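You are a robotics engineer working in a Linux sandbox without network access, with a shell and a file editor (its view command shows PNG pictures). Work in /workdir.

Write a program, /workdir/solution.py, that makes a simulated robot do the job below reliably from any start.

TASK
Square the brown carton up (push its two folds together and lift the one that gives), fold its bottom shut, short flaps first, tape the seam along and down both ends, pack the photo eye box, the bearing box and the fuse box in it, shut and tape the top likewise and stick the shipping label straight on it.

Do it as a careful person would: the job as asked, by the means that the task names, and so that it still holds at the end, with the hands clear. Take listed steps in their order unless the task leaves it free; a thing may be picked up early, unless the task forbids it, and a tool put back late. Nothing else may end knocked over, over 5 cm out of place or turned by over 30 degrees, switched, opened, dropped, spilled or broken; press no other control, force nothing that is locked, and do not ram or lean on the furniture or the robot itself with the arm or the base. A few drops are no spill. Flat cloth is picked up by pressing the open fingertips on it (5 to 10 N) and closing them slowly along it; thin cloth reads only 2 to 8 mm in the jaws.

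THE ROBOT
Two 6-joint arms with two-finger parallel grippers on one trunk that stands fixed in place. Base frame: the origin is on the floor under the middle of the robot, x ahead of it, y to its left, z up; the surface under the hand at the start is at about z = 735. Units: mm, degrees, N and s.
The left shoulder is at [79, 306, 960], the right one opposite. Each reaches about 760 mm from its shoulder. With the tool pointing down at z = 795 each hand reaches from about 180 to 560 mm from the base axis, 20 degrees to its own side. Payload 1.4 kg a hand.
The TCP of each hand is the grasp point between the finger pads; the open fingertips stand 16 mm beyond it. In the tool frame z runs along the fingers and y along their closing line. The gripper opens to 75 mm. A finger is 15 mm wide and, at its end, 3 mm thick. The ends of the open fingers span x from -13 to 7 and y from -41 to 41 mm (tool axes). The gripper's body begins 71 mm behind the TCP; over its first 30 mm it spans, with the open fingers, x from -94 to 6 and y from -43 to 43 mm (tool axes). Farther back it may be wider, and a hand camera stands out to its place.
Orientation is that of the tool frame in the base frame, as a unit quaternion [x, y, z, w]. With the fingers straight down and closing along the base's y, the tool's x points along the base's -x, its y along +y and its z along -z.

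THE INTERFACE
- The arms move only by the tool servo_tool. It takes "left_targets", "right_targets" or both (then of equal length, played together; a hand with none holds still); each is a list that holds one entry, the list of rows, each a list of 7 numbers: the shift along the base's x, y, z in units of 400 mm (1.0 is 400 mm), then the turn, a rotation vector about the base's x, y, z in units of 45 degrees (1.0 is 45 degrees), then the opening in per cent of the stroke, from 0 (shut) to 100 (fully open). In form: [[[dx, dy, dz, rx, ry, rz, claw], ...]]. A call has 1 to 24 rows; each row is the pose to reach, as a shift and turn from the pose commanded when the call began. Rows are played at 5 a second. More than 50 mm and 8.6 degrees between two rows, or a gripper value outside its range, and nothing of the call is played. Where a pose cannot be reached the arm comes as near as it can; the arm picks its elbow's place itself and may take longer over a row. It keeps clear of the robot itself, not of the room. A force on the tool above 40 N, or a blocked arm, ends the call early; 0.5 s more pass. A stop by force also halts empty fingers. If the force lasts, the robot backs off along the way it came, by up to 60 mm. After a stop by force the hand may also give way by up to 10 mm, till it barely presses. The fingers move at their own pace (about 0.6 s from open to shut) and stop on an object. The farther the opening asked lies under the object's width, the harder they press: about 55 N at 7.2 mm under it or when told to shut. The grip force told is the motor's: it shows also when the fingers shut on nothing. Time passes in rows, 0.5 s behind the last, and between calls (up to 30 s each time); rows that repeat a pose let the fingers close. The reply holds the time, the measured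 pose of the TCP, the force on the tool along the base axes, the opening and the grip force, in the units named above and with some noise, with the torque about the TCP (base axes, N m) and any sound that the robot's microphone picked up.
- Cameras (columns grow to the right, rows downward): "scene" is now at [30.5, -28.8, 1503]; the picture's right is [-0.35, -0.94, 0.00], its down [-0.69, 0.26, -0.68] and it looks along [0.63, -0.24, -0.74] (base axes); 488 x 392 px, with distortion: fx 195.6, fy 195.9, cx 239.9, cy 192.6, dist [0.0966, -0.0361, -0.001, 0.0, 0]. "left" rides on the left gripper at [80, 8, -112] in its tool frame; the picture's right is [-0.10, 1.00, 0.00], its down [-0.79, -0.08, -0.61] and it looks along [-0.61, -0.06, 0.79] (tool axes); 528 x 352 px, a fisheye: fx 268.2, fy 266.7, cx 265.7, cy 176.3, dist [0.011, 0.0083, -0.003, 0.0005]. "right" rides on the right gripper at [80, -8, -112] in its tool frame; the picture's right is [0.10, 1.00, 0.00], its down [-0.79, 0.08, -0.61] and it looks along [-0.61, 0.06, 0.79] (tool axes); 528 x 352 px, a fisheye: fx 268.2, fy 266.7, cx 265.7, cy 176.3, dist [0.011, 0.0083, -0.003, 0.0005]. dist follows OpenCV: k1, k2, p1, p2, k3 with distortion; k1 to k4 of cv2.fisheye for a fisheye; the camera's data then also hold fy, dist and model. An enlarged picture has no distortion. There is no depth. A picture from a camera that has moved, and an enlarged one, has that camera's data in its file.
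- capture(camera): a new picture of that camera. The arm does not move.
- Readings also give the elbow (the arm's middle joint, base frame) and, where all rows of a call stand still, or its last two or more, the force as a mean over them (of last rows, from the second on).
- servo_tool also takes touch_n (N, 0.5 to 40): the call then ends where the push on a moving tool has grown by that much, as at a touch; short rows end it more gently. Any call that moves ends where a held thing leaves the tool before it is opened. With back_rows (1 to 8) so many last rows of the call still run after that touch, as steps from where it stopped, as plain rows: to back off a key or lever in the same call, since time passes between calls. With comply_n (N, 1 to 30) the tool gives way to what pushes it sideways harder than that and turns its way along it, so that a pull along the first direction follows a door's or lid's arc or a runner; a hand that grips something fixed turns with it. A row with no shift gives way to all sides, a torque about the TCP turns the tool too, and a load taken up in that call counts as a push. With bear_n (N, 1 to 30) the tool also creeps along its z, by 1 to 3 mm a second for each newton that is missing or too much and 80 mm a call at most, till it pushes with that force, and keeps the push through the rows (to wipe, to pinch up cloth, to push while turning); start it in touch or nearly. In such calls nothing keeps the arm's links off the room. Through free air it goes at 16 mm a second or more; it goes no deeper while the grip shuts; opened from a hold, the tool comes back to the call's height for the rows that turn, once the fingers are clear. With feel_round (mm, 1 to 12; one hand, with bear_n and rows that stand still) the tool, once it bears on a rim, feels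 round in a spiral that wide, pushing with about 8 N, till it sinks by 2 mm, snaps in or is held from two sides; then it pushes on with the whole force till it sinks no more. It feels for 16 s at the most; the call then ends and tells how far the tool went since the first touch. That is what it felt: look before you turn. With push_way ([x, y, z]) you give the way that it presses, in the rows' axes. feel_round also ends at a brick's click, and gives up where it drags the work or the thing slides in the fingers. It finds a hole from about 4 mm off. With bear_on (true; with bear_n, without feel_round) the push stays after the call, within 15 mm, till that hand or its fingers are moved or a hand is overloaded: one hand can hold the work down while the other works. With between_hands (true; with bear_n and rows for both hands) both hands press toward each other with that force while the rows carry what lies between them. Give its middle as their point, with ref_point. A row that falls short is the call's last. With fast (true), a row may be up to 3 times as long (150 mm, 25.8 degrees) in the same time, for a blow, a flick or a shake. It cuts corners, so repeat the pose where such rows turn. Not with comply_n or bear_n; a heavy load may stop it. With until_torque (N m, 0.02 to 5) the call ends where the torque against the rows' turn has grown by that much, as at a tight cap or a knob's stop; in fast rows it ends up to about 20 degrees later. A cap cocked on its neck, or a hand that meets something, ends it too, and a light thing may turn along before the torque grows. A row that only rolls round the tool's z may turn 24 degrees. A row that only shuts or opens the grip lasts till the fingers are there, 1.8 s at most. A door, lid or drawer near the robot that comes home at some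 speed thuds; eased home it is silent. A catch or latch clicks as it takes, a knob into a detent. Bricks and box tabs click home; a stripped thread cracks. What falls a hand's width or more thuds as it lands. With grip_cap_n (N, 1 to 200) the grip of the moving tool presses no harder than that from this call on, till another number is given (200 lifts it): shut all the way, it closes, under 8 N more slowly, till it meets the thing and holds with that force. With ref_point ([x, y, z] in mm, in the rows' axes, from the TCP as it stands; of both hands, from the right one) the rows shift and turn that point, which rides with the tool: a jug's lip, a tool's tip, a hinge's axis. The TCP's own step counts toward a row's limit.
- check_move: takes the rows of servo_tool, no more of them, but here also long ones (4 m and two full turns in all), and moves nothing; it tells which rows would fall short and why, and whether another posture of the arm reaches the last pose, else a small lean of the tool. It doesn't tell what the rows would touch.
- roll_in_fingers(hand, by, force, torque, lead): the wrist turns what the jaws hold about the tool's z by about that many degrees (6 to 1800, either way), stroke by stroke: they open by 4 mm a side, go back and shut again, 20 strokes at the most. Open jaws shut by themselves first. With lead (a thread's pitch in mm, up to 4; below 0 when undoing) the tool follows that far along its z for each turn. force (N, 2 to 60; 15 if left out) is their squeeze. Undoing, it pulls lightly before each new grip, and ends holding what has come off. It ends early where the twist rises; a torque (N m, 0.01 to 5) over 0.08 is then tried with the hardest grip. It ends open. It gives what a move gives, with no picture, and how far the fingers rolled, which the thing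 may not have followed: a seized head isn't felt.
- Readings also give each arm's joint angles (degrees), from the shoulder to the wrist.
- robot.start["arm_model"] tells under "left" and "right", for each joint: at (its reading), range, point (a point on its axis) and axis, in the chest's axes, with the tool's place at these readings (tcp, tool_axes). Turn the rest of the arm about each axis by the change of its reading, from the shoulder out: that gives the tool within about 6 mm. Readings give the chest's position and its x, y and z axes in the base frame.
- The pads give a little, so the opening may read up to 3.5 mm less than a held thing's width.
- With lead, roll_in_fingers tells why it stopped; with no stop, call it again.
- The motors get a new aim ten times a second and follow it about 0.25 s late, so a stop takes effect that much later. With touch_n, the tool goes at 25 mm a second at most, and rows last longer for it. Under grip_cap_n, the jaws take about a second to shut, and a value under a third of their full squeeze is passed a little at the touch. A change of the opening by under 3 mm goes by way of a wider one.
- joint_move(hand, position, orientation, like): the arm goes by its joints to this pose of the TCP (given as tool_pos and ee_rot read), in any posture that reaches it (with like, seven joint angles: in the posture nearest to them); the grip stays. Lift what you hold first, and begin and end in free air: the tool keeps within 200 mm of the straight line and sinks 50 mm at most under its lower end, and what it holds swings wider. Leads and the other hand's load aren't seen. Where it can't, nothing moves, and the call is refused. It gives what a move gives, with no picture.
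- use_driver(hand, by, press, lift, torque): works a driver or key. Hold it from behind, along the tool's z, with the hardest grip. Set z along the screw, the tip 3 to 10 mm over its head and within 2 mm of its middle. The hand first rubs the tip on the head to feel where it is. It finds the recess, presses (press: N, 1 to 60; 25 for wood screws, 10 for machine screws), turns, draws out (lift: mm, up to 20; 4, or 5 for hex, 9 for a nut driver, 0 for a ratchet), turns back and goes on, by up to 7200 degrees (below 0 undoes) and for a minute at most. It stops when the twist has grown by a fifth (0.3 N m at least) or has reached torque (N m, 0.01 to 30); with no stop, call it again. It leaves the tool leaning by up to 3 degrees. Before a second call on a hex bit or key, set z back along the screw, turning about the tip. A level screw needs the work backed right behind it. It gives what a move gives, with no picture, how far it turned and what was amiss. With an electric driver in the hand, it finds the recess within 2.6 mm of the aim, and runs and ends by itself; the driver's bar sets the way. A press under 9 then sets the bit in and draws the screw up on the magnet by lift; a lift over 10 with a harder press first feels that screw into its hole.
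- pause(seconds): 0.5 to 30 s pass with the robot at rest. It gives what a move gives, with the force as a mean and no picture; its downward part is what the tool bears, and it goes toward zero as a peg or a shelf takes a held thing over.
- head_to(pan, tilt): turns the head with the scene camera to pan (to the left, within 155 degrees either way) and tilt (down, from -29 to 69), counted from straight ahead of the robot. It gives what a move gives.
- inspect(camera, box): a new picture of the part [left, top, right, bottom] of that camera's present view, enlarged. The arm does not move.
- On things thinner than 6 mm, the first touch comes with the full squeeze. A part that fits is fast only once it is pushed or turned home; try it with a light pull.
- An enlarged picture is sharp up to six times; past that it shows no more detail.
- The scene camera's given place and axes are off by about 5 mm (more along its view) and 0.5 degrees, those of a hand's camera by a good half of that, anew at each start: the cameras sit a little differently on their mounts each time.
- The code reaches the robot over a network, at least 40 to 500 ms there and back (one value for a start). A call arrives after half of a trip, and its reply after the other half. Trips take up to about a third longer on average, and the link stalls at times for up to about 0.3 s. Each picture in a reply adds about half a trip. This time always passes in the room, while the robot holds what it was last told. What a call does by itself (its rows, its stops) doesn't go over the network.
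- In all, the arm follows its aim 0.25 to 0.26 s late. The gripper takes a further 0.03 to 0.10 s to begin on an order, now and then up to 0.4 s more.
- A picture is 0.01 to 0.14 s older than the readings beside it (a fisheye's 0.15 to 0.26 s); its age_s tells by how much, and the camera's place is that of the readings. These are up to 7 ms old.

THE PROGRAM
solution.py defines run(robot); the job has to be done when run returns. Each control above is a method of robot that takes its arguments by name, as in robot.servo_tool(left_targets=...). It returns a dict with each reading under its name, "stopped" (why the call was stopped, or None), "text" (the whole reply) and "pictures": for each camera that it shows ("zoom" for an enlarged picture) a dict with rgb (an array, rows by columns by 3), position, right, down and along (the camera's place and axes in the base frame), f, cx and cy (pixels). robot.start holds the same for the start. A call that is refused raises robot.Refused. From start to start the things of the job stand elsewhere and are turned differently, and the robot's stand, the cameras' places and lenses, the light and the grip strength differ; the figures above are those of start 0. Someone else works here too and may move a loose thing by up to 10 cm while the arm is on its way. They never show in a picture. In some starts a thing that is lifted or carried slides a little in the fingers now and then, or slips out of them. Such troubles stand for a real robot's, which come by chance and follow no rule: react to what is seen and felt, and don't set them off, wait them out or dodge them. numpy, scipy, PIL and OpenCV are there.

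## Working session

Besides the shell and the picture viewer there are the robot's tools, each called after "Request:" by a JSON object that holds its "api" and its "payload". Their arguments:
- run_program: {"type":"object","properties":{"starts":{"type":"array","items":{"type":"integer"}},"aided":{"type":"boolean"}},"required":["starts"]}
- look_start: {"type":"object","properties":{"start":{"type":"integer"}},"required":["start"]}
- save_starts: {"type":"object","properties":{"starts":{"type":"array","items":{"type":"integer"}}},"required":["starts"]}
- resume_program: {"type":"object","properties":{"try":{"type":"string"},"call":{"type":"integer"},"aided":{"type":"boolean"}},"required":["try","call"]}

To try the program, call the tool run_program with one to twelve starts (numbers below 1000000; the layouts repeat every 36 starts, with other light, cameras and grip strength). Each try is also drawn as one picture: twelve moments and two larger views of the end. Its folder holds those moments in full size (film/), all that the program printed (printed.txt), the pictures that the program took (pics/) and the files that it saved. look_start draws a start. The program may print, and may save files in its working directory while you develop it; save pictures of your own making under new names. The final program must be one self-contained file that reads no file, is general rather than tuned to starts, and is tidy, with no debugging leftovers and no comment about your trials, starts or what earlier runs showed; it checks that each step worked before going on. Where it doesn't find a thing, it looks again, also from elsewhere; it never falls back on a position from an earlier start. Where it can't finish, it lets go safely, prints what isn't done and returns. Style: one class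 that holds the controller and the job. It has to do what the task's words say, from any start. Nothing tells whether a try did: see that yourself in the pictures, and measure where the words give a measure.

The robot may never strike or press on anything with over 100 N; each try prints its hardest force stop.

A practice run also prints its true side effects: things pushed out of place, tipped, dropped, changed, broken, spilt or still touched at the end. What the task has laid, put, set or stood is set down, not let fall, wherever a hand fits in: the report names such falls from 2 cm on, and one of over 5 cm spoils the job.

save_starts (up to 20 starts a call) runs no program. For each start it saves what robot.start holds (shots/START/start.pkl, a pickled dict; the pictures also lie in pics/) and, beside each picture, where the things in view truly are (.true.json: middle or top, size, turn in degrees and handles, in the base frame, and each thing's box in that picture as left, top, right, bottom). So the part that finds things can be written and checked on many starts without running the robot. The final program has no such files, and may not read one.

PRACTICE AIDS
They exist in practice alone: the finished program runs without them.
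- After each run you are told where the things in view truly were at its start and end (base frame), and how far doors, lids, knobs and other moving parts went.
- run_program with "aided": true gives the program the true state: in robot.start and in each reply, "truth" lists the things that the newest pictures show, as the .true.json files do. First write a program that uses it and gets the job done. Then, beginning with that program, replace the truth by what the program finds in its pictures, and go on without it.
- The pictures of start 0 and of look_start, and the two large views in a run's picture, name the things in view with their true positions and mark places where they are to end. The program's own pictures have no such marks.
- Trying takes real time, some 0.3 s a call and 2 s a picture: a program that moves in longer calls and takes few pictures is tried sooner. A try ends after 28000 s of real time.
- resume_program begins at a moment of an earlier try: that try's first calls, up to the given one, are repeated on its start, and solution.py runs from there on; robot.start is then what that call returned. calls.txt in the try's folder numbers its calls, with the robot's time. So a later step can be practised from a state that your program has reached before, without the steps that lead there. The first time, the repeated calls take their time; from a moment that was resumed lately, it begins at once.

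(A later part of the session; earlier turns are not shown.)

```bash
cd /workdir && cat src/f_look.py
```

```text
    # ------------------------------------------------------------ looking

    def scene_view(self, picture):
        view = view_of(picture)
        return dict(view, pose=view['pose'] @ self.scene_error)

    def hand_view(self, hand):
        """A picture of a hand's camera; the arm must have been at rest."""
        picture = self.robot.capture(camera=hand)['pictures'][hand]
        return dict(view_of(picture), pose=self.tip(hand) @ self.mounts[hand] @ nudge(self.errors[hand][9:]))

    def turn_head(self, pan):
        self.reading = self.robot.head_to(pan=pan, tilt=56.)
        self.scene = self.scene_view(self.robot.capture(camera='scene')['pictures']['scene'])

    def zoom(self, point, size):
        """An enlarged picture, size mm wide, round a point."""
        whole = np.array(self.scene['light'].shape[::-1])
        half = size / 2 * self.scene['f'] / length(point - origin(self.scene['pose'])) * whole / whole[0]
        middle = np.clip(project(self.scene, np.array(point, float)), half, whole - half)
        box = np.r_[middle - half, middle + half].astype(int).tolist()
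        return self.scene_view(self.robot.inspect(camera='scene', box=box)['pictures']['zoom'])

    def overviews(self):
        """Views of the whole table, set after set: from the head, from the head turned, and from the hands."""
        for pan in (-15., -35., 10.):
            self.turn_head(pan)
            yield [self.scene, self.zoom((480, 130, TABLE), 800), self.zoom((520, -400, TABLE), 900)]
        self.stand_back()
        self.reading = self.robot.pause(seconds=1.)
        views = [self.hand_view(hand) for hand in SIDE]
        self.stand_back(PARKED)
        yield views

    def close_up(self, name, place, view=None):
        """Refines a thing's place in this or an enlarged picture. Gives the picture, or None if it is not there."""
        middle = carry(on_table(*place), bounds(SHAPES[name])).mean(0)
        view = view or self.zoom(middle, CLOSE_UP.get(name, 320))
        if name == 'leaflet':
            self.places[name] = np.array(place)
            return view
        if name == 'carton':
            opposite = (*(2 * middle[:2] - place[:2]), place[2] + 180)
            place = min((settle(view, name, guess)[0] for guess in (place, opposite)), key=lambda guess: slot_light(view, guess))
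        place, share = settle(view, name, place)
        if share > .45:
            self.places[name] = np.array([*place[:2], wrap(place[2])])
            return view

    def find(self, names):
        """Searches the table for these things, and gives a close picture of each."""
        self.stand_back(PARKED)
        found = {}
        for views in self.overviews():
            if not self.places:
                self.near, self.left = table_edges(self.scene)
            for name in set(names) - set(found):
                xs = 560 if name == 'leaflet' else 150, 1000
                scans = [scan(view, MARKS[name], xs, (-850, self.left), YAWS.get(name, range(0, 180, 6))) for view in views]
                (score, place), view = max(zip(scans, views), key=lambda pair: pair[0][0])
                view = score > .4 and (self.close_up(name, place) or view.get('model') == 'fisheye' and self.close_up(name, place, view))
                if view:
                    found[name] = view
            if len(found) == len(names):
                return found
        raise RuntimeError('not found: ' + ', '.join(set(names) - set(found)))

    def hidden(self, name):
        """Whether the carton hides a thing from the head."""
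        ray = np.linspace((*self.places[name][:2], TABLE), origin(self.scene['pose']), 60)
        return name != 'carton' and gap(ray, self.blocks(['carton'])[0]).min() < 25

    def refind(self, name):
        """Looks at a thing where it was, and searches for it if it has gone."""
        if name not in self.places or not (self.close_up(name, self.places[name]) or self.hidden(name)):
            self.find([name])

    def survey(self):
        """Finds everything, and from the things' known sizes how the head camera sits on its mount."""
        views = self.find(list(MARKS))
        del views['leaflet']

        def model(values):
            return [(dict(view, pose=view['pose'] @ nudge(values[:6])), placed(on_table(*place), SHAPES[name]))
                    for (name, view), place in zip(views.items(), values[6:].reshape(-1, 3))]
        start = np.concatenate([np.zeros(6), *(self.places[name] for name in views)])
        values = fit(model, start, [5, 7, 9, .5, .5, .5] + [30, 30, 10] * len(views), (8, 8, 4, 2, 2))[0]
        self.scene_error = self.scene_error @ nudge(values[:6])
        self.places.update(zip(views, values[6:].reshape(-1, 3)))

    def view_points(self, hand, count=8):
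        """Postures, as unlike as can be, in which a hand's camera sees much of what is on the table."""
        random, tries = np.random.default_rng(1), 3000
        carton = carry(on_table(*self.places['carton']), bounds(self.shape)).mean(0)
        others = np.mean([(*self.places[name][:2], TABLE) for name in (*BOXES, 'label')], 0)
        poses = (aim(random.uniform(-70, 70, tries) - 30 * SIDE[hand], random.uniform(-5, 45, tries))
                 @ turn(X, random.uniform(-35, 35, tries)) @ turn(Z, random.uniform(-50, 50, tries)))
        camera = (carton + (others - carton) * (.55 if hand == 'left' else .05) + random.normal(0, 20, (tries, 3))
                  - direct(poses, (-.35, 0, .94)) * random.uniform(280, 400, (tries, 1)))
        poses[:, :3, 3] = camera - direct(poses, origin(self.mounts[hand]))
        joints, frames, room = self.posture(hand, poses)
        middles, radii = self.arm_balls(frames, np.zeros(tries), np.vstack([FINGER_BALLS, HAND_BALLS]))
        margin = np.min([(gap(middles, corners) - radii).min(-1) for corners in self.blocks(self.places)], 0)
        margin = np.minimum(margin, self.body_margin(frames, middles, radii))
        joints = joints[(room > 8) & (margin > 55) & (origin(poses)[:, 2] > TABLE + 120) & (poses[:, 2, 2] < -.55)][:150]
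        chosen = joints[:1]
        while len(chosen) < count:
            chosen = np.vstack([chosen, joints[length((joints[:, None] - chosen) * (2, 1, 1, 1, 1, .7)).min(1).argmax()]])
        return chosen[np.argsort(chosen[:, 5])]

    def fit_arm(self, hand):
        """Fits the errors of an arm to where its camera was seen to be and where it touched the table."""
        joints, cameras, weights = map(np.array, zip(*self.sightings[hand]))
        usual = np.array([1, 1, 1, 5, 5, 3, 20, 20, 20, 2.5, 2.5, 4, .35, .35, .35])

        def misses(errors):
            poses = inverse(cameras) @ true_pose(hand, joints, errors) @ self.mounts[hand] @ nudge(errors[9:])
            heights = [(true_pose(hand, touch, errors)[2, 3] - TABLE - 1.2) / .3 for touch in self.touches[hand]]
            return np.concatenate([*(weight @ six_of(pose) for weight, pose in zip(weights, poses)), heights, errors / usual])
        self.errors[hand] = least_squares(misses, self.errors[hand], loss='soft_l1', f_scale=2).x

    def calibrate(self):
        """The arms are not where they read: each camera is located from the things in several postures."""
        before = dict(self.places)
        shape = [piece for name in set(MARKS) - {'leaflet'} for piece in placed(on_table(*self.places[name]), SHAPES[name])]
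        for hand in SIDE:
            self.sightings[hand] = []
            for joints in self.view_points(hand):
                self.travel({hand: np.r_[joints, 0]})
                self.reading = self.robot.pause(seconds=.5)
                pose, share, information = locate(self.hand_view(hand), shape)
                if share > .4:
                    doubt = 4 * inverse(information + 1e-6 * np.eye(6)) + np.diag(np.repeat((.7, .15), 3) ** 2)
                    self.sightings[hand].append((self.bent_joints(hand), pose, np.linalg.cholesky(inverse(doubt)).T))
            self.stand_back(PARKED, [hand])
        for name in ('carton', 'tape gun', *BOXES):
            self.refind(name)
        if length(self.places['carton'] - before['carton']) > 4 or min(map(len, self.sightings.values())) < 5:
            raise RuntimeError('the hands could not be located')
        for hand in SIDE:
            self.fit_arm(hand)

    def carton_looks(self):
        """Pictures of the carton, each with places to look for it: where it was, then all round, then from the side."""
        place = self.places['carton']
        middle = carry(on_table(*place), bounds(self.shape)).mean(0)
        self.stand_back()
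        yield self.zoom(middle, 620), place[None]
        self.stand_back(PARKED)
        for pan in (-15., -30.):
            self.turn_head(pan)
            yield self.zoom(middle, 900), place + block(range(-120, 121, 40), range(-120, 121, 40), (-40, -20, 0, 20, 40))

    @staticmethod
    def match(view, shape, guesses):
        """The values near these guesses with which shape(values) suits a picture best, and the share of its outline met."""
        values = max(guesses, key=lambda values: agreement(view, shape(values)))
        values = climb(lambda values: agreement(view, shape(values)), values, (10, 10, 6, 8)[:len(values)])[0]
        return fit(lambda values: [(view, shape(values))], values, [10] * len(values), (16, 8, 4, 2, 2))[:2]

    def measure(self, *shapes):
        """Measures the carton, and tells which of these shapes it has; without any, it has kept its shape."""
        shapes = shapes or [self.shape]
        for view, guesses in self.carton_looks():
            matches = [self.match(view, lambda place: placed(on_table(*place), shape), guesses) for shape in shapes]
            best = int(np.argmax([share for _, share in matches]))
            if matches[best][1] > .35:
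                self.places['carton'], self.shape, self.sight = matches[best][0], shapes[best], view
                return best
        raise RuntimeError('the carton is not as it should be')

    def measure_corner(self):
        """Measures the lying carton and the angle between its walls."""
        def shape(values):
            return placed(on_table(*values[:3]), lying_shape(values[3]))
        for view, guesses in self.carton_looks():
            values, share = max((self.match(view, shape, np.column_stack([guesses, np.full(len(guesses), corner)]))
                                 for corner in (8, 45, 90)), key=lambda result: result[1])
            if share > .35:
                self.places['carton'], self.corner = values[:3], max(values[3], FLAT)
                self.shape = lying_shape(self.corner)
                return
        raise RuntimeError('the carton is not as it should be')

    def confirm(self, hand, name):
        """Checks with the camera of the hand that has come for a thing that it still lies there, and where exactly."""
        self.reading = self.robot.pause(seconds=.5)
        view = self.hand_view(hand)
        place, share, _ = fit(lambda values: [(view, placed(on_table(*values), SHAPES[name]))], self.places[name], (4, 4, 3), (8, 4, 2, 2))
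        if share < .25:
            del self.places[name]
            raise RuntimeError(f'the {name} is no longer where it was')
        return place

    def on_top(self):
        return on_table(*self.places['carton']) @ shift(z=self.middle + HALF_HEIGHTS[0] + BOARD)

    def tape_cover(self):
        """The share of the seam that looks more deeply coloured than the card beside it, in the last picture of the carton."""
        points = carry(self.on_top(), block(range(-100, 101, 5), (-52, -7, 7, 52), [0]))
        depth = sample(self.sight['chroma'].real, project(self.sight, points)).reshape(-1, 4)
        return np.mean(depth[:, 1:3].min(1) - depth[:, ::3].min(1) > .2)

    def label_on_top(self):
        """The label's place on the carton in the last picture of that, or None."""
        def shape(values):
            return placed(self.on_top() @ shift(*values[:2], -FEEDER_HEIGHT) @ turn(Z, values[2]), LABEL)
        guesses = block(range(-40, 41, 10), range(-45, 46, 10), (-15, 0, 15))
        pale = np.clip(1 - self.sight['chroma'].real / .35, 0, 1)
        scores = [cv2.mean(pale, paint(self.sight, shape(values)))[0] for values in guesses]
        view = dict(self.sight, tints={'white': pale})
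        place = fit(lambda values: [(view, shape(values))], guesses[np.argmax(scores)], (10, 10, 10), (12, 8, 4, 2, 2))[0]
        return place if max(scores) > .6 else None

    def seen_inside(self, name):
        """Looks into the carton for a box, with the hand that gets over it best."""
        above = [(cost, [way(shift(z=230) @ aim(*style))]) for cost, style in styles(dict.fromkeys(range(0, 360, 30), 0), {0: 0, 20: 1})]
        hand = min(SIDE, key=lambda hand: self.effort([(hand, above)], self.places['carton']))
        self.approach({hand: self.plan(hand, above)})
        self.reading = self.robot.pause(seconds=.5)
        view = self.hand_view(hand)
        points = carry(on_table(*self.places['carton']), block(range(-105, 106, 5), range(-70, 71, 5), [35]))
        return (sample(tint(view, BOXES[name][0]), project(view, points)) > .5).sum() * 25 > 300
```

```bash
cd /workdir && cat src/g_job.py src/h_pack.py
```

```text
    # ------------------------------------------------------------ handling

    def retry(self, work, *arguments, tries=3):
        """Does a piece of work; if it fails, the hands let go and it begins again."""
        for left in range(tries, 0, -1):
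            try:
                work(*arguments)
                break
            except (RuntimeError, self.robot.Refused):
                if left == 1:
                    raise
                self.doubt = 3.
                self.let_go()
        self.doubt = 0.

    def let_go(self):
        """Puts back what the hands hold, and takes them clear. A hand that can't move yet is tried again after the other."""
        carton, low = self.blocks(['carton']), [*SIDE]
        for hand in low * 2:
            if self.opening(hand) < 1.5:
                self.loads[hand] = EMPTY
            tip = self.tip(hand)
            over = [corners[7, 2] + 45 - tip[2, 3] for corners in carton if gap(origin(tip), corners) < 10]
            width = 0 if self.loads[hand].weight else min(75, self.opening(hand) + 12)
            if hand in low:
                with suppress(RuntimeError, self.robot.Refused):
                    self.follow({hand: way(shift(z=np.array([0, max(60 * (tip[2, 3] < 1000), *over, 0)])) @ tip, width)})
                    low.remove(hand)
        for hand in sorted(SIDE, key=lambda hand: self.loads[hand].weight):
            with suppress(RuntimeError, self.robot.Refused):
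                if self.loads[hand].weight:
                    self.set_down(hand, *self.returns[hand])
                self.stand_back(hands=[hand])
        self.cap = FIRM

    def grasp(self, hand, name, phases, load, width, cap):
        """Picks a thing up; width is what it measures between the fingers."""
        self.approach({hand: phases})
        offset = on_table(*self.confirm(hand, name)) @ inverse(on_table(*self.places[name]))
        _, down, shut, lift = (moved(offset, whole) for whole in phases)
        self.follow({hand: down})
        if length(origin(self.tip(hand)) - origin(down.poses[-1])) > 9:
            raise RuntimeError(f'the hand did not get round the {name}')
        self.cap = cap
        self.follow({hand: shut}, hold=5)
        if abs(self.opening(hand) - width) > 6:
            raise RuntimeError(f'the {name} is not in the fingers')
        self.loads[hand] = load
        self.returns[hand] = name, leaving(np.concatenate([lift.poses[::-1], shut.poses]), down.widths[0]), self.places.pop(name)
        self.follow({hand: lift})
        if abs(self.opening(hand) - width) > 6:
            raise RuntimeError(f'the {name} slipped')

    def set_down(self, hand, name, phases, place=None):
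        """Sets down what the hand holds; place is where that then lies on the table. If it catches, it is tried to each side."""
        width, meant = self.opening(hand), phases
        self.approach({hand: [part(phases[0], slice(-1))]})
        for aside in (0, 8, -8):
            phases = [moved(shift(*aside * meant[0].poses[-1, :2, 0]), whole) for whole in meant]
            self.follow({hand: part(phases[0], slice(-3 if aside else -1, None))}, 8, 2)
            height = self.tip(hand)[2, 3] - phases[0].poses[-1, 2, 3]
            if height < 11:
                break
        if abs(self.opening(hand) - width) > 6:
            raise RuntimeError(f'the {name} slipped')
        if height > 42:
            raise RuntimeError(f'the {name} does not go down')
        self.loads[hand] = EMPTY
        if place is not None:
            self.places[name] = place
        self.phase({hand: phases}, 1, hold=3)
        self.phase({hand: phases}, 2, 22, 0)
        self.cap = FIRM

    def clutter(self, name, frames):
        """The cost of a box's lying at these frames, for what is near it and the table's edges."""
        balls, radius = floor_balls(HULLS[name][0] * (1, 1.5, 1))
        edge = np.minimum(frames[..., 0, 3] - self.near, self.left - frames[..., 1, 3]).min(-1) - 45
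        return self.hindrance(carry(frames, balls), radius, np.inf) + dread(edge, 8)

    def shift_box(self, name, drawback):
        """Carries a box to the spot on the table with the least drawback; if no hand gets round it, it is only drawn free."""
        self.stand_back()
        self.refind(name)
        grips = [(hand, box_grip(name, lean, 0)) for hand in SIDE for lean in (0, 15, 30, 44, -15, -30, -44)]
        options = []
        with self.reaching_for(name) as start:
            picks = [self.effort([(hand, picking(name, grip))], start) for hand, grip in grips]
            for k in np.argsort(picks)[:4]:
                hand, grip = grips[k]

                def cost(spots):
                    return (self.effort([(hand, putting(name, grip))], spots) + self.clutter(name, on_table(*spots.T)[:, None])
                            + drawback(spots) + length(spots[:, :2] - start[:2]) / 150)
                if picks[k] < 10:
                    spot, total = search(cost, (self.near + 110, 60, start[2]), (90, 130, 120), 120)
                    options.append((total + picks[k], k, spot, self.plan(hand, picking(name, grip), start),
                                    self.plan(hand, putting(name, grip), spot)))
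        if not options:
            return self.draw_box(name)
        _, k, spot, pick, put = min(options)
        hand, grip = grips[k]
        self.grasp(hand, name, pick, box_load(name, grip), BOXES[name][1][1], GENTLE)
        self.set_down(hand, name, put, spot)

    def draw_box(self, name):
        """Draws a box to where a hand gets round it, with a fingertip on it."""
        action, options = sliding(0, 0, BOXES[name][1][2], 4), []
        with self.reaching_for(name) as start:
            for hand in SIDE:
                def cost(spots):
                    picks = [self.effort([(hand, picking(name, box_grip(name, lean, 0)))], spots) for lean in (0, 20, -20)]
                    return (self.effort([(hand, action)], start, spots) + np.min(picks, 0) + length(spots - start) / 40
                            + self.clutter(name, between(start, spots, (.4, .7, 1))))
                spot, total = search(cost, start, (50, 50, 0), 40, 4)
                options.append((total, hand, spot))
            _, hand, spot = min(options)
            plans = {hand: self.plan(hand, action, start, spot)}
        self.approach(plans, 14)
        self.places[name] = spot

    def facing(self, yaw):
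        """The carton's place, with that one of its two like directions that is nearer to yaw."""
        x, y, now = self.places['carton']
        self.places['carton'] = np.array([x, y, yaw + wrap(now - yaw, 180)])
        return self.places['carton']

    def slide(self, goal):
        """Slides the flat or the shut carton toward a place, with a fingertip of each hand on it."""
        start, hull = self.places['carton'], bounds(self.shape)
        points = block(*(np.linspace(low + 28, high - 28, 2 + int((high - low) / 110)) for low, high in zip(hull[0, :2], hull[7, :2])),
                       [min(hull[7, 2], 9) if self.corner < 20 else hull[7, 2]])
        actions, choices = [sliding(*point) for point in points], []
        apart = length(points[:, None] - points)
        lopsided = length((points[:, None] + points)[..., :2] / 2 - hull.mean(0)[:2])
        for share in np.array((1, .6, .3)) * min(1, 40 / (abs(goal[2] - start[2]) + .1)):
            stop = start + share * (goal - start)
            left, right = (np.array([self.rate(hand, action, start, stop).min() for action in actions]) for hand in SIDE)
            leftward = (lambda ys: ys[:, None] - ys)(carry(between(start, stop, [.5])[0], points)[:, 1])
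            costs = left[:, None] + right + dread(apart - 60, 40) + dread(leftward - 110, 20) + lopsided / 12 + 12 * (1 - share)
            choices.append((costs.min(), share, stop, np.unravel_index(costs.argmin(), costs.shape)))
        _, _, stop, chosen = min(choices)
        plans = {hand: self.plan(hand, actions[k], start, stop) for hand, k in zip(SIDE, chosen)}
        self.approach(plans, 14)
        self.places['carton'] = stop

    def drag(self, goal):
        """Drags the open carton toward a place by one of its long flaps."""
        start, action, choices = self.places['carton'], dragging(self.middle), []
        for hand, share in itertools.product(SIDE, (1, .75, .5, .3)):
            stop = start + share * (goal - start)
            choices.append((self.rate(hand, action, start, stop).min() + 16 * (1 - share), hand, share, stop))
        _, hand, _, stop = min(choices)
        plans = {hand: self.plan(hand, action, start, stop)}
        self.approach(plans)
        self.cap = GENTLE
        self.phase(plans, 1, hold=5)
        if not 1 < self.opening(hand) < 9:
            raise RuntimeError('the flap is not in the fingers')
        self.phase(plans, 2, 12, 2)
        self.places['carton'] = stop
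        self.phase(plans, 3, hold=3)
        self.cap = FIRM
        self.phase(plans, 4, 25, 0)

    def bring(self, needs, yaw, move):
        """Moves the carton, and boxes that are in the way, till needs(places, boxes) is low; it is to point about at yaw."""
        hull = bounds(self.shape)
        for content in range(2, 11):
            start = self.places['carton']

            def cost(places, boxes=3):
                return needs(places, boxes) + self.crowding(hull, start, places, boxes) + dread(50 - abs(places[:, 2] - yaw), 3)
            goal, least = search(cost, (*start[:2], yaw), (60, 70, 14))
            if cost(start[None])[0] < least + content:
                goal = start
            total, blame = cost(goal[None], np.inf)[0], {}
            for name in set(BOXES) & set(self.places):
                place = self.places.pop(name)
                blame[name], self.places[name] = total - cost(goal[None], np.inf)[0], place
            if max([0, *blame.values()]) > 5 + content:
                zone = [carry(frame, hull) for frame in between(start, goal, (.5, 1))]
                self.retry(self.shift_box, max(blame, key=blame.get),
                           lambda spots: sum(dread(gap(vectors(*spots.T[:2], TABLE), corners) - 70, 35) for corners in zone))
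            elif goal is start:
                return
            else:
                move(goal)
            self.measure()
        raise RuntimeError('the carton does not go where it is needed')

    def tip_over(self, motion, earlier, later, needs):
        """Gives the carton a quarter turn, from one shape into another and to where needs(places, boxes) is low."""
        if self.measure(earlier, later):
            return
        start, works, hull = self.places['carton'], self.both(tipping, *motion), bounds(earlier + later)
        goal = search(lambda places: self.effort(works, start, places) + needs(places, 3) + self.crowding(hull, start, places),
                      start, (35, 45, 8))[0]
        plans = {hand: self.plan(hand, action, start, goal) for hand, action in works}
        self.approach(plans)
        self.phase(plans, 1, 8, 2)
        if self.span() < 2 * motion[1] - 25:
            raise RuntimeError('the carton is not between the hands')
        self.phase(plans, 2, 15)
        self.places['carton'], self.shape = goal, later
        self.phase(plans, 3, 12, 0)
        if self.measure(later, earlier):
            raise RuntimeError('the carton did not turn over')

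    # ------------------------------------------------------------ the steps

    def both(self, action, *arguments):
        return [(hand, action(hand, *arguments)) for hand in SIDE]

    def needs(self, works):
        return lambda places, boxes: self.effort(works, places, boxes=boxes)

    def span(self):
        return length(origin(self.tip('left')) - origin(self.tip('right')))

    def square_up(self):
        """Opens the carton and holds it beyond square, for so long that it springs back to square."""
        for height in (8.5, 10, 7, 9.3, 7.8, 11, 8.5):
            self.measure_corner()
            if 88.5 < self.corner < 98:
                return
            if self.corner < 10:
                self.shape = SHAPES['carton']
                self.bring(self.needs(self.both(squaring, 'right', FLAT) + self.both(tipping, *STAND_UP)), -90, self.slide)
            pusher = 'right' if self.corner < 90 else 'left'
            corner = min(self.corner, 180 - self.corner)
            plans = {hand: self.plan(hand, action) for hand, action in self.both(squaring, pusher, corner, height)}
            self.approach(plans)
            if corner > 10:
                self.follow({hand: chain(phases[2:5]) for hand, phases in plans.items()}, 20, 0)
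            elif not self.break_open(plans):
                continue
            self.shape = lying_shape(80)
            self.phase(plans, 5, 12, 2)
            self.phase(plans, 6, 25, 0)
            self.phase({pusher: plans[pusher]}, 7, 10)
            self.reading = self.robot.pause(seconds=WALL_HOLD if pusher == 'right' else .5)
            self.phase({pusher: plans[pusher]}, 8, 18, 0)
        raise RuntimeError('the carton does not stay square')

    def break_open(self, plans):
        """Pushes the folds of the folded carton together and lifts one. If it does not give, the hands leave it."""
        self.phase(plans, 1, 4, 3)
        for hand in SIDE:
            if abs(self.tip(hand)[2, 3] - TABLE) < 6:
                self.touches[hand].append(self.bent_joints(hand))
                self.fit_arm(hand)
        self.follow({'left': plans['left'][2], 'right': part(plans['right'][0], [-1])}, 6)
        rise = self.level('right', plans['right'][2])
        self.follow({'left': part(plans['left'][3], [0]), 'right': moved(rise, part(plans['right'][3], [0]))}, 10, 2)
        flat = self.span()
        if flat > CARTON_LENGTH + CARTON_WIDTH - 12:
            self.follow({'left': plans['left'][3], 'right': moved(rise, plans['right'][3])}, 10, 2)
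            self.phase(plans, 4, 6, 3)
            if 8 < flat - self.span() < 40:
                return True
            self.follow({hand: part(chain(phases[:5]), [14, 12, 10, 8, 6]) for hand, phases in plans.items()}, 15)
        self.follow({hand: part(chain(phases[:5]), [4, 3, 1, 0]) for hand, phases in plans.items()}, 15)
        return False

    def stand_up(self):
        self.tip_over(STAND_UP, lying_shape(self.corner), standing(UPSIDE_DOWN), self.needs(self.both(creasing, UPSIDE_DOWN)))

    def lay_on_end(self):
        self.facing(0)
        self.tip_over(LAY_ON_END, standing(UPSIDE_DOWN, 90, 90), ON_END, self.needs(self.both(tipping, *SET_UPRIGHT)))

    def set_upright(self):
        self.tip_over(SET_UPRIGHT, ON_END, standing(UPRIGHT), lambda places, boxes: 0)
        self.middle = UPRIGHT

    def fold_short_flaps(self):
        self.measure()
        works = self.both(creasing, self.middle)
        self.facing(-90)
        self.bring(self.needs(works), -90, self.drag)
        plans = {hand: self.plan(hand, action) for hand, action in works}
        self.approach(plans)
        self.phase(plans, 1, 15)
        self.reading = self.robot.pause(seconds=FLAP_HOLD)
        self.phase(plans, 2, 20, 0)
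        if self.measure(standing(self.middle, 90), standing(self.middle)):
            raise RuntimeError('the short flaps stay up')

    def choose_gun_grip(self):
        """The hand's pose on the gun, and the phases of taking it."""
        grips = [(cost, gun_grip(*style)) for cost, style in styles({35: 0, 42: 1, 27: 2, 47: 3}, {-45: 0, -65: 2, -90: 5})]
        action = [(cost, taking(shift(z=GUN_REST) @ grip, 52, 100)) for cost, grip in grips]
        with self.reaching_for('tape gun') as place:
            best = self.choose(self.rate('right', action, place))
            return grips[best][1], self.plan('right', [action[best]], place)

    def tape_shut(self):
        """Folds the long flaps, holds them with the left hand and tapes them with the right."""
        shapes = [standing(self.middle, 90, angle) for angle in (0, 48, 90)]
        bent = self.measure(*shapes[:3 if self.doubt else 1])
        self.stand_back(PARKED, ['right'])
        self.refind('tape gun')
        grip, _ = self.choose_gun_grip()
        seam, side = holding(self.middle)
        works = self.both(folding, self.middle) + [('left', seam), ('left', side), ('right', taping(self.middle, grip), gun_load(grip))]
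        self.facing(0)
        self.bring(self.needs(works + self.both(tipping, *LAY_ON_END) * (self.middle == UPSIDE_DOWN)), 10,
                   self.slide if bent else self.drag)
        seam, side = self.plan('left', seam), self.plan('left', side)
        self.fold_long_flaps(seam[0])
        grip, pick = self.choose_gun_grip()
        self.grasp('right', 'tape gun', pick, gun_load(grip), 22, FIRM)
        self.roll_tape(self.plan('right', taping(self.middle, grip), load=self.loads['right']), seam, side)
        self.stand_back(hands=['left'])
        self.set_down('right', *self.returns['right'])
        if self.measure(*shapes[:0:-1]) or self.tape_cover() < .8:
            raise RuntimeError('the seam is not taped')

    def fold_long_flaps(self, hold):
        """Both hands fold a flap; then the left one goes on to hold both down."""
        def strayed(hand, whole):
            return origin(self.tip(hand)) - origin(whole.poses[-1])
        plans = {hand: self.plan(hand, action) for hand, action in self.both(folding, self.middle)}
        self.approach(plans)
        self.phase(plans, 1, 10, 2)
        if max(length(strayed(hand, plans[hand][1])) for hand in SIDE) > 18:
            raise RuntimeError('the long flaps do not shut')
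        self.shape = standing(self.middle, 90, 90)
        self.reading = self.robot.pause(seconds=8.)
        self.follow({'left': chain([plans['left'][2], hold])}, 15, 2)
        if abs(strayed('left', hold)[2] - 3) > 8:
            raise RuntimeError('the long flaps do not lie flat')
        self.phase({'right': plans['right']}, 2, 22, 0)

    def roll_tape(self, tape, seam, side):
        """Runs the gun over the carton; the left hand gives way once the tape holds the flaps."""
        self.approach({'right': tape})
        laid = ['rip' in self.roll(whole, seam[0]) for whole in tape[1:3]]
        if all(laid):
            self.follow({'left': chain([seam[1], side[0]])}, 15)
            laid += ['rip' in self.roll(whole, side[0]) for whole in tape[3:5]]
        if not all(laid):
            raise RuntimeError('the tape does not run')
        any('snap' in self.roll(part(tape[5], [k]), side[0]) for k in range(len(tape[5].poses)))
        self.follow({'right': tape[6], 'left': side[1]}, 20)

    def roll(self, tape, hold):
        """The gun follows a way while the left hand holds the carton against it. Gives what was heard."""
        self.heard = ''
        forces = hold.forces[-1] - .8 * tape.forces * (1, 1, 0)
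        self.follow({'right': tape, 'left': way(hold.poses[-1], hold.widths[-1], forces)}, 11)
        return self.heard

    @staticmethod
    def packing_options(name):
        """For each hand and grip that fit in the carton: both, the packing and the picking."""
        options = []
        for lean in (0, 6, -6, 12, -12, 18, -18, 24):
            grips = [box_grip(name, lean, x) for x in (0, 8, -8, 16, -16)]
            fits = [(min(cost for cost, _ in action), k, action) for k, action in enumerate(packing(name, grip) for grip in grips) if action]
            if fits:
                _, k, action = min(fits)
                options += [(hand, grips[k], action, picking(name, grips[k])) for hand in SIDE]
        return options

    def pick_costs(self, name, options):
        with self.reaching_for(name) as place:
            return np.array([self.effort([(hand, pick)], place) for hand, _, _, pick in options])

    def place_for_packing(self):
        self.measure()
        options = {name: self.packing_options(name) for name in BOXES}
        picks = {name: np.minimum(self.pick_costs(name, options[name]), 10) for name in BOXES}

        def needs(places, boxes):
            return sum(np.min([self.effort([(hand, action)], places, boxes=0) + pick
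                               for (hand, _, action, _), pick in zip(options[name], picks[name])], 0) for name in BOXES)
        self.bring(needs, self.facing(-40)[2], self.drag)

    def pack(self, name):
        """Packs a box; one that no hand can take straight to the carton is first laid within reach."""
        options = self.packing_options(name)
        for _ in range(4):
            self.measure()
            if name not in self.places and self.seen_inside(name):
                return
            self.refind(name)
            packs = np.array([self.effort([(hand, action)], self.places['carton']) for hand, _, action, _ in options])
            costs = packs + self.pick_costs(name, options)
            if costs.min() < packs.min() + 10:
                break
            hand, _, _, pick = options[packs.argmin()]
            self.shift_box(name, lambda spots: self.effort([(hand, pick)], spots))
        else:
            raise RuntimeError(f'the {name} is out of reach')
        hand, grip, action, pick = options[self.choose(costs)]
        with self.reaching_for(name) as place:
            pick = self.plan(hand, pick, place)
        self.grasp(hand, name, pick, box_load(name, grip), BOXES[name][1][1], GENTLE)
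        self.set_down(hand, name, self.plan(hand, action))

    def label_options(self):
        """For the best grips and both halves of the top: the cost of peeling, the hand, the grip and the label's frame."""
        grips = [(cost, hand, label_grip(*style)) for hand in SIDE
                 for cost, style in styles({0: 0, 20: .5, -20: .5, 38: 1.5, -38: 1.5, 52: 4, -52: 4}, {90: 0, -90: 0})]
        with self.reaching_for('label') as place:
            grips = [(cost + self.effort([(hand, peeling(grip))], place), hand, grip) for cost, hand, grip in grips]
        return [(*option, shift(0, side, UPRIGHT + HALF_HEIGHTS[0] + BOARD))
                for option in sorted(grips, key=lambda option: option[0])[:10] for side in (30, -30)]

    def lay_label(self):
        """One hand peels the label off and lays it on; the other holds its far end till the fingers are out."""
        def holder(hand, stick):
            return [corners for joints in self.posture(hand, chain(stick[2:]).poses[[0, -1]])[0] for corners in self.arm_blocks(hand, joints)]

        def needs(places, boxes):
            pins = {hand: self.effort([(OTHER[hand], pinning(options[0][3] @ shift(y=-30))[::4])], places) for hand in SIDE}
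            return np.min([cost + pins[hand] + self.effort([(hand, sticking(frame, grip))], places)
                           for cost, hand, grip, frame in options], 0)
        self.measure()
        if self.label_on_top() is not None:
            return
        self.refind('label')
        options = self.label_options()
        self.facing(0)
        self.bring(needs, 0, self.slide)
        place, options, costs = self.places['carton'], self.label_options(), []
        for cost, hand, grip, frame in options:
            cost += self.effort([(hand, sticking(frame, grip))], place)
            if cost < 60:
                cost += self.rate(OTHER[hand], pinning(frame), place, blocks=holder(hand, self.plan(hand, sticking(frame, grip)))).min()
            costs.append(cost)
        _, hand, grip, frame = options[self.choose(costs)]
        with self.reaching_for('label') as place:
            peel = {hand: self.plan(hand, peeling(grip), place)}
        stick = {hand: self.plan(hand, sticking(frame, grip))}
        pin = {OTHER[hand]: self.plan(OTHER[hand], pinning(frame), blocks=holder(hand, stick[hand]))}
        self.approach(peel)
        self.phase(peel, 1, 10, 2)
        self.phase(peel, 2, hold=5)
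        self.phase(peel, 3, 7)
        self.approach(stick)
        self.phase(stick, 1, 6, 2)
        self.approach(pin)
        self.phase(stick, 2, 6, 2)
        self.phase(stick, 3, hold=3)
        self.phase(stick, 4, 8)
        self.phase(pin, 1)
        self.measure()
        if self.label_on_top() is None:
            raise RuntimeError('the label is not on the carton')

    def press_label(self):
        self.measure()
        place = self.label_on_top()
        if place is None:
            raise RuntimeError('the label is not on the carton')
        action = dabbing(shift(*place[:2], UPRIGHT + HALF_HEIGHTS[0] + BOARD) @ turn(Z, place[2]))
        hand = min(SIDE, key=lambda hand: self.effort([(hand, action)], self.places['carton']))
        self.approach({hand: self.plan(hand, action)}, 14)
        self.measure()
        place = self.label_on_top()
        if place is None or abs(place[2]) > 10:
            raise RuntimeError('the label does not lie straight')

    def steps(self):
        shut = [('fold the short flaps', self.fold_short_flaps), ('fold the long flaps and tape the seam', self.tape_shut)]
        return [('find the things', self.survey), ('locate the hands', self.calibrate), ('square the carton up', self.square_up),
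                ('stand it bottom up', self.stand_up), *((f'{name} of the bottom', step) for name, step in shut),
                ('lay it on end', self.lay_on_end), ('set it upright', self.set_upright),
                ('bring it within reach', self.place_for_packing),
                *((f'pack the {name}', lambda name=name: self.pack(name)) for name in BOXES),
                *((f'{name} of the top', step) for name, step in shut),
                ('lay the label on', self.lay_label), ('press the label on', self.press_label)]

    def run(self):
        steps = self.steps()
        try:
            while steps:
                self.retry(steps[0][1])
                del steps[0]
        except (RuntimeError, self.robot.Refused) as trouble:
            print(f'Stopped: {trouble}. Not done:', '; '.join(name for name, _ in steps))
            self.let_go()


def run(robot):
    Packer(robot).run()
```

```bash
cd /workdir && cat src/b_see.py src/c_shapes.py
```

```text
# ---------------------------------------------------------------- pictures
# A shape is a list of convex parts, each a colour and its corner points.

# direction in the plane of log(R/B) and log(G/sqrt(RB)), its tolerance, and full strength
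HUES = {'card': (2, 16, .46), 'blue': (180, 25, .6), 'green': (118, 28, .4), 'yellow': (19, 7, 1.),
        'amber': (8, 8, .8), 'red': (-22, 12, .65)}
BLEED = .35                                          # pixels by which blur widens a coloured thing


def view_of(picture):
    """A picture with its camera's pose and its colours set against the grey of the room."""
    logs = np.log(cv2.GaussianBlur(picture['rgb'].astype(np.float32), (0, 0), .7) + 6)
    red, green, blue = np.moveaxis(logs, -1, 0)
    chroma, light = red - blue + 1j * (green - (red + blue) / 2), np.exp(logs.mean(-1))
    grey = chroma[(abs(chroma - .03j) < .25) & (light > 40)]
    if grey.size:
        chroma -= np.median(grey.real) + 1j * np.median(grey.imag)
    pose = np.eye(4)
    pose[:3] = np.column_stack([picture[key] for key in ('right', 'down', 'along', 'position')])
    return dict(picture, pose=pose, chroma=chroma, light=light, tints={})


def tint(view, colour):
    """How much each pixel has of a colour, from 0 to 1; white is on a scale of ratios with no ends."""
    if colour not in view['tints']:
        if colour == 'white':
            print_size = np.ones((1 + 2 * int(view['f'] / 350),) * 2, np.uint8)
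            amount = np.log(cv2.morphologyEx(view['light'], cv2.MORPH_CLOSE, print_size)) / 1.3
        elif colour == 'black':
            amount = np.clip(2.2 - 3 * view['light'] / np.median(view['light']), 0, 1)
        else:
            hue, tolerance, strength = HUES[colour]
            along = view['chroma'] * np.exp(-1j * np.radians(hue))
            stray = abs(along.imag) - along.real * sin(tolerance)
            amount = np.clip(along.real / strength, 0, 1) * np.clip(1 - stray / .06, 0, 1)
        view['tints'][colour] = amount.astype(np.float32)
    return view['tints'][colour]


def project(view, points):
    x, y, z = np.moveaxis((points - origin(view['pose'])) @ view['pose'][:3, :3], -1, 0)
    off, k = np.hypot(x, y) + 1e-9, view.get('dist')
    if view.get('model') == 'fisheye':
        angle = np.arctan2(off, z)
        radius = angle * np.polyval([*k[3::-1], 1], angle ** 2)
    else:
        radius = off / np.maximum(z, 1)
        if k is not None:
            radius = radius * np.polyval([k[1], k[0], 1], radius ** 2)
    return np.stack([view['cx'] + view['f'] * x * radius / off,
                     view['cy'] + view.get('fy', view['f']) * y * radius / off], -1)


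def sample(image, pixels, outside=0.):
    return map_coordinates(image, [pixels[..., 1], pixels[..., 0]], order=1, cval=outside)


def outline(view, corners, spacing=4):
    """Points round the outline of a convex part, as weights of its corners."""
    rays = corners - origin(view['pose'])
    ahead = rays.mean(0)
    across = np.cross(ahead, view['pose'][:3, 1])
    flat = rays @ np.column_stack([across * length(ahead), np.cross(ahead, across)]) / (rays @ ahead)[:, None]
    ring = cv2.convexHull(flat.astype(np.float32), returnPoints=False)[:, 0]
    pixels, eye, weights = project(view, corners), np.eye(len(corners)), []
    for a, b in zip(ring, np.roll(ring, -1)):
        steps = 1 + int(min(length(pixels[a] - pixels[b]), 600) / spacing)
        weights.append(eye[a] + np.outer(np.arange(steps) / steps, eye[b] - eye[a]))
    return np.concatenate(weights)


def paint(view, shape):
    """The pixels that a shape covers."""
    mask = np.zeros(view['light'].shape, np.uint8)
    for _, corners in shape:
        if view.get('model') == 'fisheye':
            ring = project(view, outline(view, corners, 15) @ corners)
        else:
            ring = cv2.convexHull(project(view, corners).astype(np.float32))
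        cv2.fillPoly(mask, [np.round(ring * 16).astype(np.int32)], 1, shift=4)
    return mask


def agreement(view, shape):
    """Pixels of the right colour under a shape, less a share for those of a wrong one."""
    total = 0
    for colour in {colour for colour, _ in shape}:
        mask = paint(view, [part for part in shape if part[0] == colour])
        total += (cv2.mean(tint(view, colour), mask)[0] - .35) * cv2.countNonZero(mask)
    return total


def climb(score, start, steps, halvings=3):
    """Pattern search for the values with the best score."""
    best, top = np.array(start, float), score(start)
    for moves in (np.diag(steps)[np.nonzero(steps)] / 2 ** k for k in range(halvings + 1)):
        for _ in range(12):
            before = top
            for move in (*moves, *-moves):
                trial = score(best + move)
                if trial > top:
                    best, top = best + move, trial
            if top == before:
                break
    return best, top


def find_edges(view, shape, reach):
    """Looks across a shape's outline for its colours' edges, up to reach pixels off.

    Gives a function that tells how far another view and shape miss them, and how many were sought.
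    """
    mask, found, sought = paint(view, shape).astype(np.float32), [], 0
    offsets = np.arange(-reach - 2.5, reach + 2.6, .5)
    for colour, corners in shape:
        weights = outline(view, corners)
        ends = project(view, weights @ corners)
        along = np.roll(ends, -1, 0) - ends
        normals = along[:, ::-1] * [1, -1] / (length(along)[:, None] + 1e-9)
        weights = (weights + np.roll(weights, -1, 0)) / 2
        pixels = project(view, weights @ corners)
        free = (sample(mask, pixels + 2.5 * normals, 1.) < .2) & (length(along) > 1.5)
        weights, pixels, normals = weights[free], pixels[free], normals[free]
        profile = sample(tint(view, colour), pixels[:, None] + offsets[:, None] * normals[:, None], np.nan)
        sums = np.lib.stride_tricks.sliding_window_view(profile, 4, axis=1).mean(-1)
        drop = np.nan_to_num(sums[:, :-5] - sums[:, 5:])
        at = 1 + (drop * (1 - .25 * abs(offsets[4:-4]) / reach))[:, 1:-1].argmax(1)
        before, peak, after = (drop[np.arange(len(at)), at + k] for k in (-1, 0, 1))
        off = offsets[at + 4] - BLEED + np.clip((after - before) / (4 * (2 * peak - before - after) + 1e-9), -.5, .5)
        good = peak > .25
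        found.append((weights[good], (pixels + off[:, None] * normals)[good], normals[good]))
        sought += len(good)
    targets, normals = (np.concatenate([entry[k] for entry in found]) for k in (1, 2))

    def misses(view, shape):
        points = np.concatenate([entry[0] @ corners for entry, (_, corners) in zip(found, shape)])
        return ((project(view, points) - targets) * normals).sum(1)
    return misses, sought


def fit(model, start, spread, reaches=(8, 4, 2, 2)):
    """Fits values, known to be within about spread of start, so that outlines meet their edges.

    model(values) gives pairs of a view and a shape. The result is the values, the share of the
    outlines that was met, and the information matrix.
    """
    start, spread = np.array(start, float), np.array(spread, float)
    values = start
    for reach in reaches:
        edges = [find_edges(view, shape, reach) for view, shape in model(values)]
        now, *beside = (np.concatenate([misses(*pair) for (misses, _), pair in zip(edges, model(values + step))])
                        for step in np.vstack([0 * spread, np.eye(len(spread)) * .01]))
        slopes, missed = (np.array(beside) - now) / .01, now
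        for scale in np.geomspace(reach, max(.4, reach / 6), 5):
            weighted = slopes / (1 + (missed / scale) ** 2) / max(1, reach / 4) ** 2
            information = weighted @ slopes.T
            step = np.linalg.solve(information + np.diag(spread ** -2), (start - values) / spread ** 2 - weighted @ now)
            missed = now + step @ slopes
        values = values + step
    return values, (abs(missed) < 1.3).sum() / max(sum(sought for _, sought in edges), 20), information


def from_above(view, image, height, xs, ys):
    """An image of a view, laid out on a level plane; rows go with xs and columns with ys."""
    return sample(image, project(view, np.stack(np.broadcast_arrays(xs[:, None], ys, height), -1)), np.nan)


def face(view, shape, reach=70):
    """The view turned so that the colours of a shape fall on those in the picture."""
    score = 0
    for colour in {colour for colour, _ in shape} & set(HUES):
        mask = paint(view, [part for part in shape if part[0] == colour]).astype(np.float32)
        seen = np.pad(tint(view, colour) - .3, reach)
        score = score + cv2.matchTemplate(seen, mask, cv2.TM_CCORR) / np.sqrt(mask.sum() + 200)
    down, right = np.degrees((np.array(np.unravel_index(score.argmax(), score.shape)) - reach) / view['f'])
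    return dict(view, pose=view['pose'] @ nudge([0, 0, 0, down, -right, 0]))


def locate(view, shape):
    """The pose of a hand's camera from a shape whose place is known, the share met and the information."""
    view = face(view, shape)
    values, share, information = fit(lambda six: [(dict(view, pose=view['pose'] @ nudge(six)), shape)], np.zeros(6),
                                     (15, 15, 15, 3, 3, 3), (20, 12, 8, 4, 2, 2))
    return view['pose'] @ nudge(values), share, information


# ---------------------------------------------------------------- the things of the job

BOARD, CARTON_LENGTH, CARTON_WIDTH, FLAP, SLOT = 3.4, 220., 150., 75., 2.6
HALF_HEIGHTS = (51., 47.5, 51., 47.5)               # of the walls; the long ones come first and third
UPRIGHT, UPSIDE_DOWN = 54.4, 126.                    # heights of the carton's middle on its bottom and on its open top
FLAT = 2.2                                           # angle between the walls of the folded carton
BOXES = {'photo eye box': ('blue', (98., 48., 38.)), 'bearing box': ('green', (54., 54., 30.)),
         'fuse box': ('yellow', (66., 40., 26.))}
LABEL_LENGTH, LABEL_WIDTH, FEEDER_HEIGHT = 114., 76., 75.


def block(xs, ys, zs):
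    return np.array(list(itertools.product(xs, ys, zs)), float)


def drum(x, y, radius, zs, sides=24):
    angles = np.arange(sides) * 360 / sides
    return np.concatenate([np.column_stack([x + radius * cos(angles), y + radius * sin(angles), z + 0 * angles])
                           for z in zs])


def placed(pose, shape):
    return [(colour, carry(pose, corners)) for colour, corners in shape]


def carton_shape(corner=90., upper=(0, 0, 0, 0), lower=(0, 0, 0, 0)):
    """The carton round its middle, x along its length; corner is the angle between its walls."""
    parts, across = [], np.array([cos(corner), sin(corner), 0]) * CARTON_WIDTH / 2
    for k, half in enumerate(HALF_HEIGHTS):
        middle, width = (X * CARTON_LENGTH / 2, CARTON_WIDTH) if k % 2 else (-across, CARTON_LENGTH)
        wall = turn(Z, 180 * (k // 2)) @ shift(*middle) @ turn(Z, corner * (k % 2))
        parts.append(carry(wall, block((-width / 2, width / 2), (-BOARD, 0), (-half, half))))
        flap = block((SLOT - width / 2, width / 2 - SLOT), (-BOARD, 0), (0, FLAP))
        parts.append(carry(wall @ shift(z=half) @ turn(X, -upper[k]), flap))
        parts.append(carry(wall @ turn(Y, 180) @ shift(z=half) @ turn(X, -lower[k]), flap))
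    return [('card', corners) for corners in parts]


def lying_shape(corner):
    """The carton on its lower long wall, round that wall's middle; x points to the folding side."""
    rise = shift(cos(corner) * CARTON_WIDTH / 2, 0, BOARD + sin(corner) * CARTON_WIDTH / 2)
    return placed(rise @ turn(X, 90), carton_shape(corner))


def standing(middle, short=0, long=0):
    """The carton with its upper flaps at these angles; middle is UPRIGHT or UPSIDE_DOWN."""
    return placed(shift(z=middle), carton_shape(upper=(long, short) * 2, lower=[90 * (middle == UPRIGHT)] * 4))


ON_END = placed(shift(z=CARTON_LENGTH / 2 + BOARD) @ turn(Y, 90), carton_shape(upper=[90] * 4))


def box_shape(name):
    colour, (long, wide, high) = BOXES[name]
    return [(colour, block((-long / 2, long / 2), (-wide / 2, wide / 2), (0, high)))]


# x points from the free end of the label to its far end
LABEL = [('white', block((-LABEL_LENGTH / 2, LABEL_LENGTH / 2), (-LABEL_WIDTH / 2, LABEL_WIDTH / 2), [FEEDER_HEIGHT]))]


# The tape gun's x runs from its handle to its roller, and its z along the roller.
GUN_REST = 29.                                       # height of its middle when it lies on the table
ROLLER, ROLLER_RADIUS = np.array([141.5, -50.5, 0]), 12.
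GUN = [('red', np.vstack([block((-150, -21.5), (-28.5, -7.5), (-14, 14)), block((-148, -23.5), (-26, -10), (-16, 16))])),
       ('amber', drum(38, 8.5, 53.5, (-24.4, 24.4))), ('black', drum(*ROLLER[:2], 11.5, (-25, 25), 12))]

LEAFLET_FACE = shift(-96.5) @ turn(Y, 29) @ turn(Y, -90)
LEAFLET_PICTURES = np.array([[218, 151, 0], [228, 50, 0], [230, -50, 0], [232, -149, 0], [137, 150, 0], [140, 50, 0],
                             [130, -50, 0], [52, 100, 0], [58, -101, 0]], float)
LEAFLET = [('card', carry(LEAFLET_FACE, drum(x, y, 30, [0], 8))) for x, y, _ in LEAFLET_PICTURES]


def ring(x, y, z, middle=0):
    """Eight points round a rectangle."""
    return np.delete(block((middle - x, middle, middle + x), (-y, 0, y), [z]), 4, 0)


def box_marks(name):
    colour, (long, wide, high) = BOXES[name]
    return [(colour, ring(long / 2 - 4, wide / 2 - 4, high), 1), (colour, ring(long / 2 + 30, wide / 2 + 30, high), -1)]


# What to look for from above: a colour, points of the thing, and whether it shows there or not.
MARKS = {
    'carton': [('card', ring(173, 114, 10, 75), 1), ('card', ring(200, 140, 10, 75), -1)],
    'tape gun': [('amber', drum(38, 8.5, 46, [53], 8), .5), ('red', block((-135, -90, -45, 38), [-16], [45]), .5),
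                 ('red', block((-135, -90), (-75, 40), [45]), -.5), ('amber', drum(38, 8.5, 95, [53], 8), -.5)],
    'label': [('white', ring(42, 28, FEEDER_HEIGHT), 1), ('white', block((0, 35, 70), (-49, 49), [FEEDER_HEIGHT]), -.75),
              ('white', block([72], (-20, 20), [FEEDER_HEIGHT]), -.25)],
    'leaflet': [('card', carry(LEAFLET_FACE, LEAFLET_PICTURES), 1.3),
                ('card', carry(LEAFLET_FACE, LEAFLET_PICTURES + [0, -56, 0]), -.7),
                ('card', carry(LEAFLET_FACE, block((35, 70), (-175, -20, 20, 175), [0])), -.6)],
    **{name: box_marks(name) for name in BOXES}}
SHAPES = {'carton': lying_shape(FLAT), 'tape gun': placed(shift(z=GUN_REST), GUN), 'label': LABEL, 'leaflet': LEAFLET,
          **{name: box_shape(name) for name in BOXES}}


def scan(view, marks, xs, ys, yaws):
    """How well marks fit at best within these ranges, up to about 1, and at which place (x, y, yaw)."""
    step, border = 4, 80
    xs, ys = (np.arange(low - step * border, high + step * border, step) for low, high in (xs, ys))
    maps = {(colour, z): from_above(view, cv2.blur(tint(view, colour), (3, 3)), TABLE + z, xs, ys)
            for colour, z in {(colour, round(z, -1)) for colour, points, _ in marks for z in points[:, 2]}}
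    best = 0., (0., 0., 0.)
    for yaw in yaws:
        score = 0
        for colour, points, weight in marks:
            for x, y, z in carry(turn(Z, yaw), points):
                i, j = round(x / step), round(y / step)
                score = score + weight / len(points) * maps[colour, round(z, -1)][border + i:i - border, border + j:j - border]
        i, j = np.unravel_index(np.nan_to_num(score).argmax(), score.shape)
        if score[i, j] > best[0]:
            best = score[i, j], (xs[border + i], ys[border + j], yaw)
    return best


def table_edges(view):
    """The x of the table's near edge, or of what hides it, and the y of its left edge."""
    def last_rise(light):
        rises = np.ma.masked_invalid(np.log(light[6:] / light[:-6]))
        strength = np.array([np.percentile(row.compressed(), 30) if row.count() > 15 else 0 for row in rises])
        return np.nonzero(strength >= min(.3, .7 * strength.max()))[0][-1]
    grey = np.where(tint(view, 'card') > .6, np.nan, view['light'])
    xs, ys = np.arange(120, 460, 2.), np.arange(620, 150, -2.)
    near = xs[last_rise(from_above(view, grey, TABLE, xs, np.arange(-450, 240, 6.)))]
    return near, ys[last_rise(from_above(view, grey, TABLE, np.arange(near + 30, 800, 6), ys).T)]


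def settle(view, name, place):
    """The place of a thing on the table, refined in a close view, and how well it fits."""
    def shape(values):
        return placed(on_table(*values), SHAPES[name])
    if name != 'label':
        place = climb(lambda values: agreement(view, shape(values)), place, (6, 6, 6))[0]
    return fit(lambda values: [(view, shape(values))], place, (10, 10, 10), (24, 12, 8, 4, 2, 2))[:2]


def slot_light(view, place):
    """How light the folded carton is where the slots between its flaps should be."""
    slots = carry(on_table(*place), block(range(32, 50, 2), np.r_[-120:-55:4, 58:120:4], [9]))
    return sample(view['light'], project(view, slots), 255).reshape(9, -1).mean(1).min()
```

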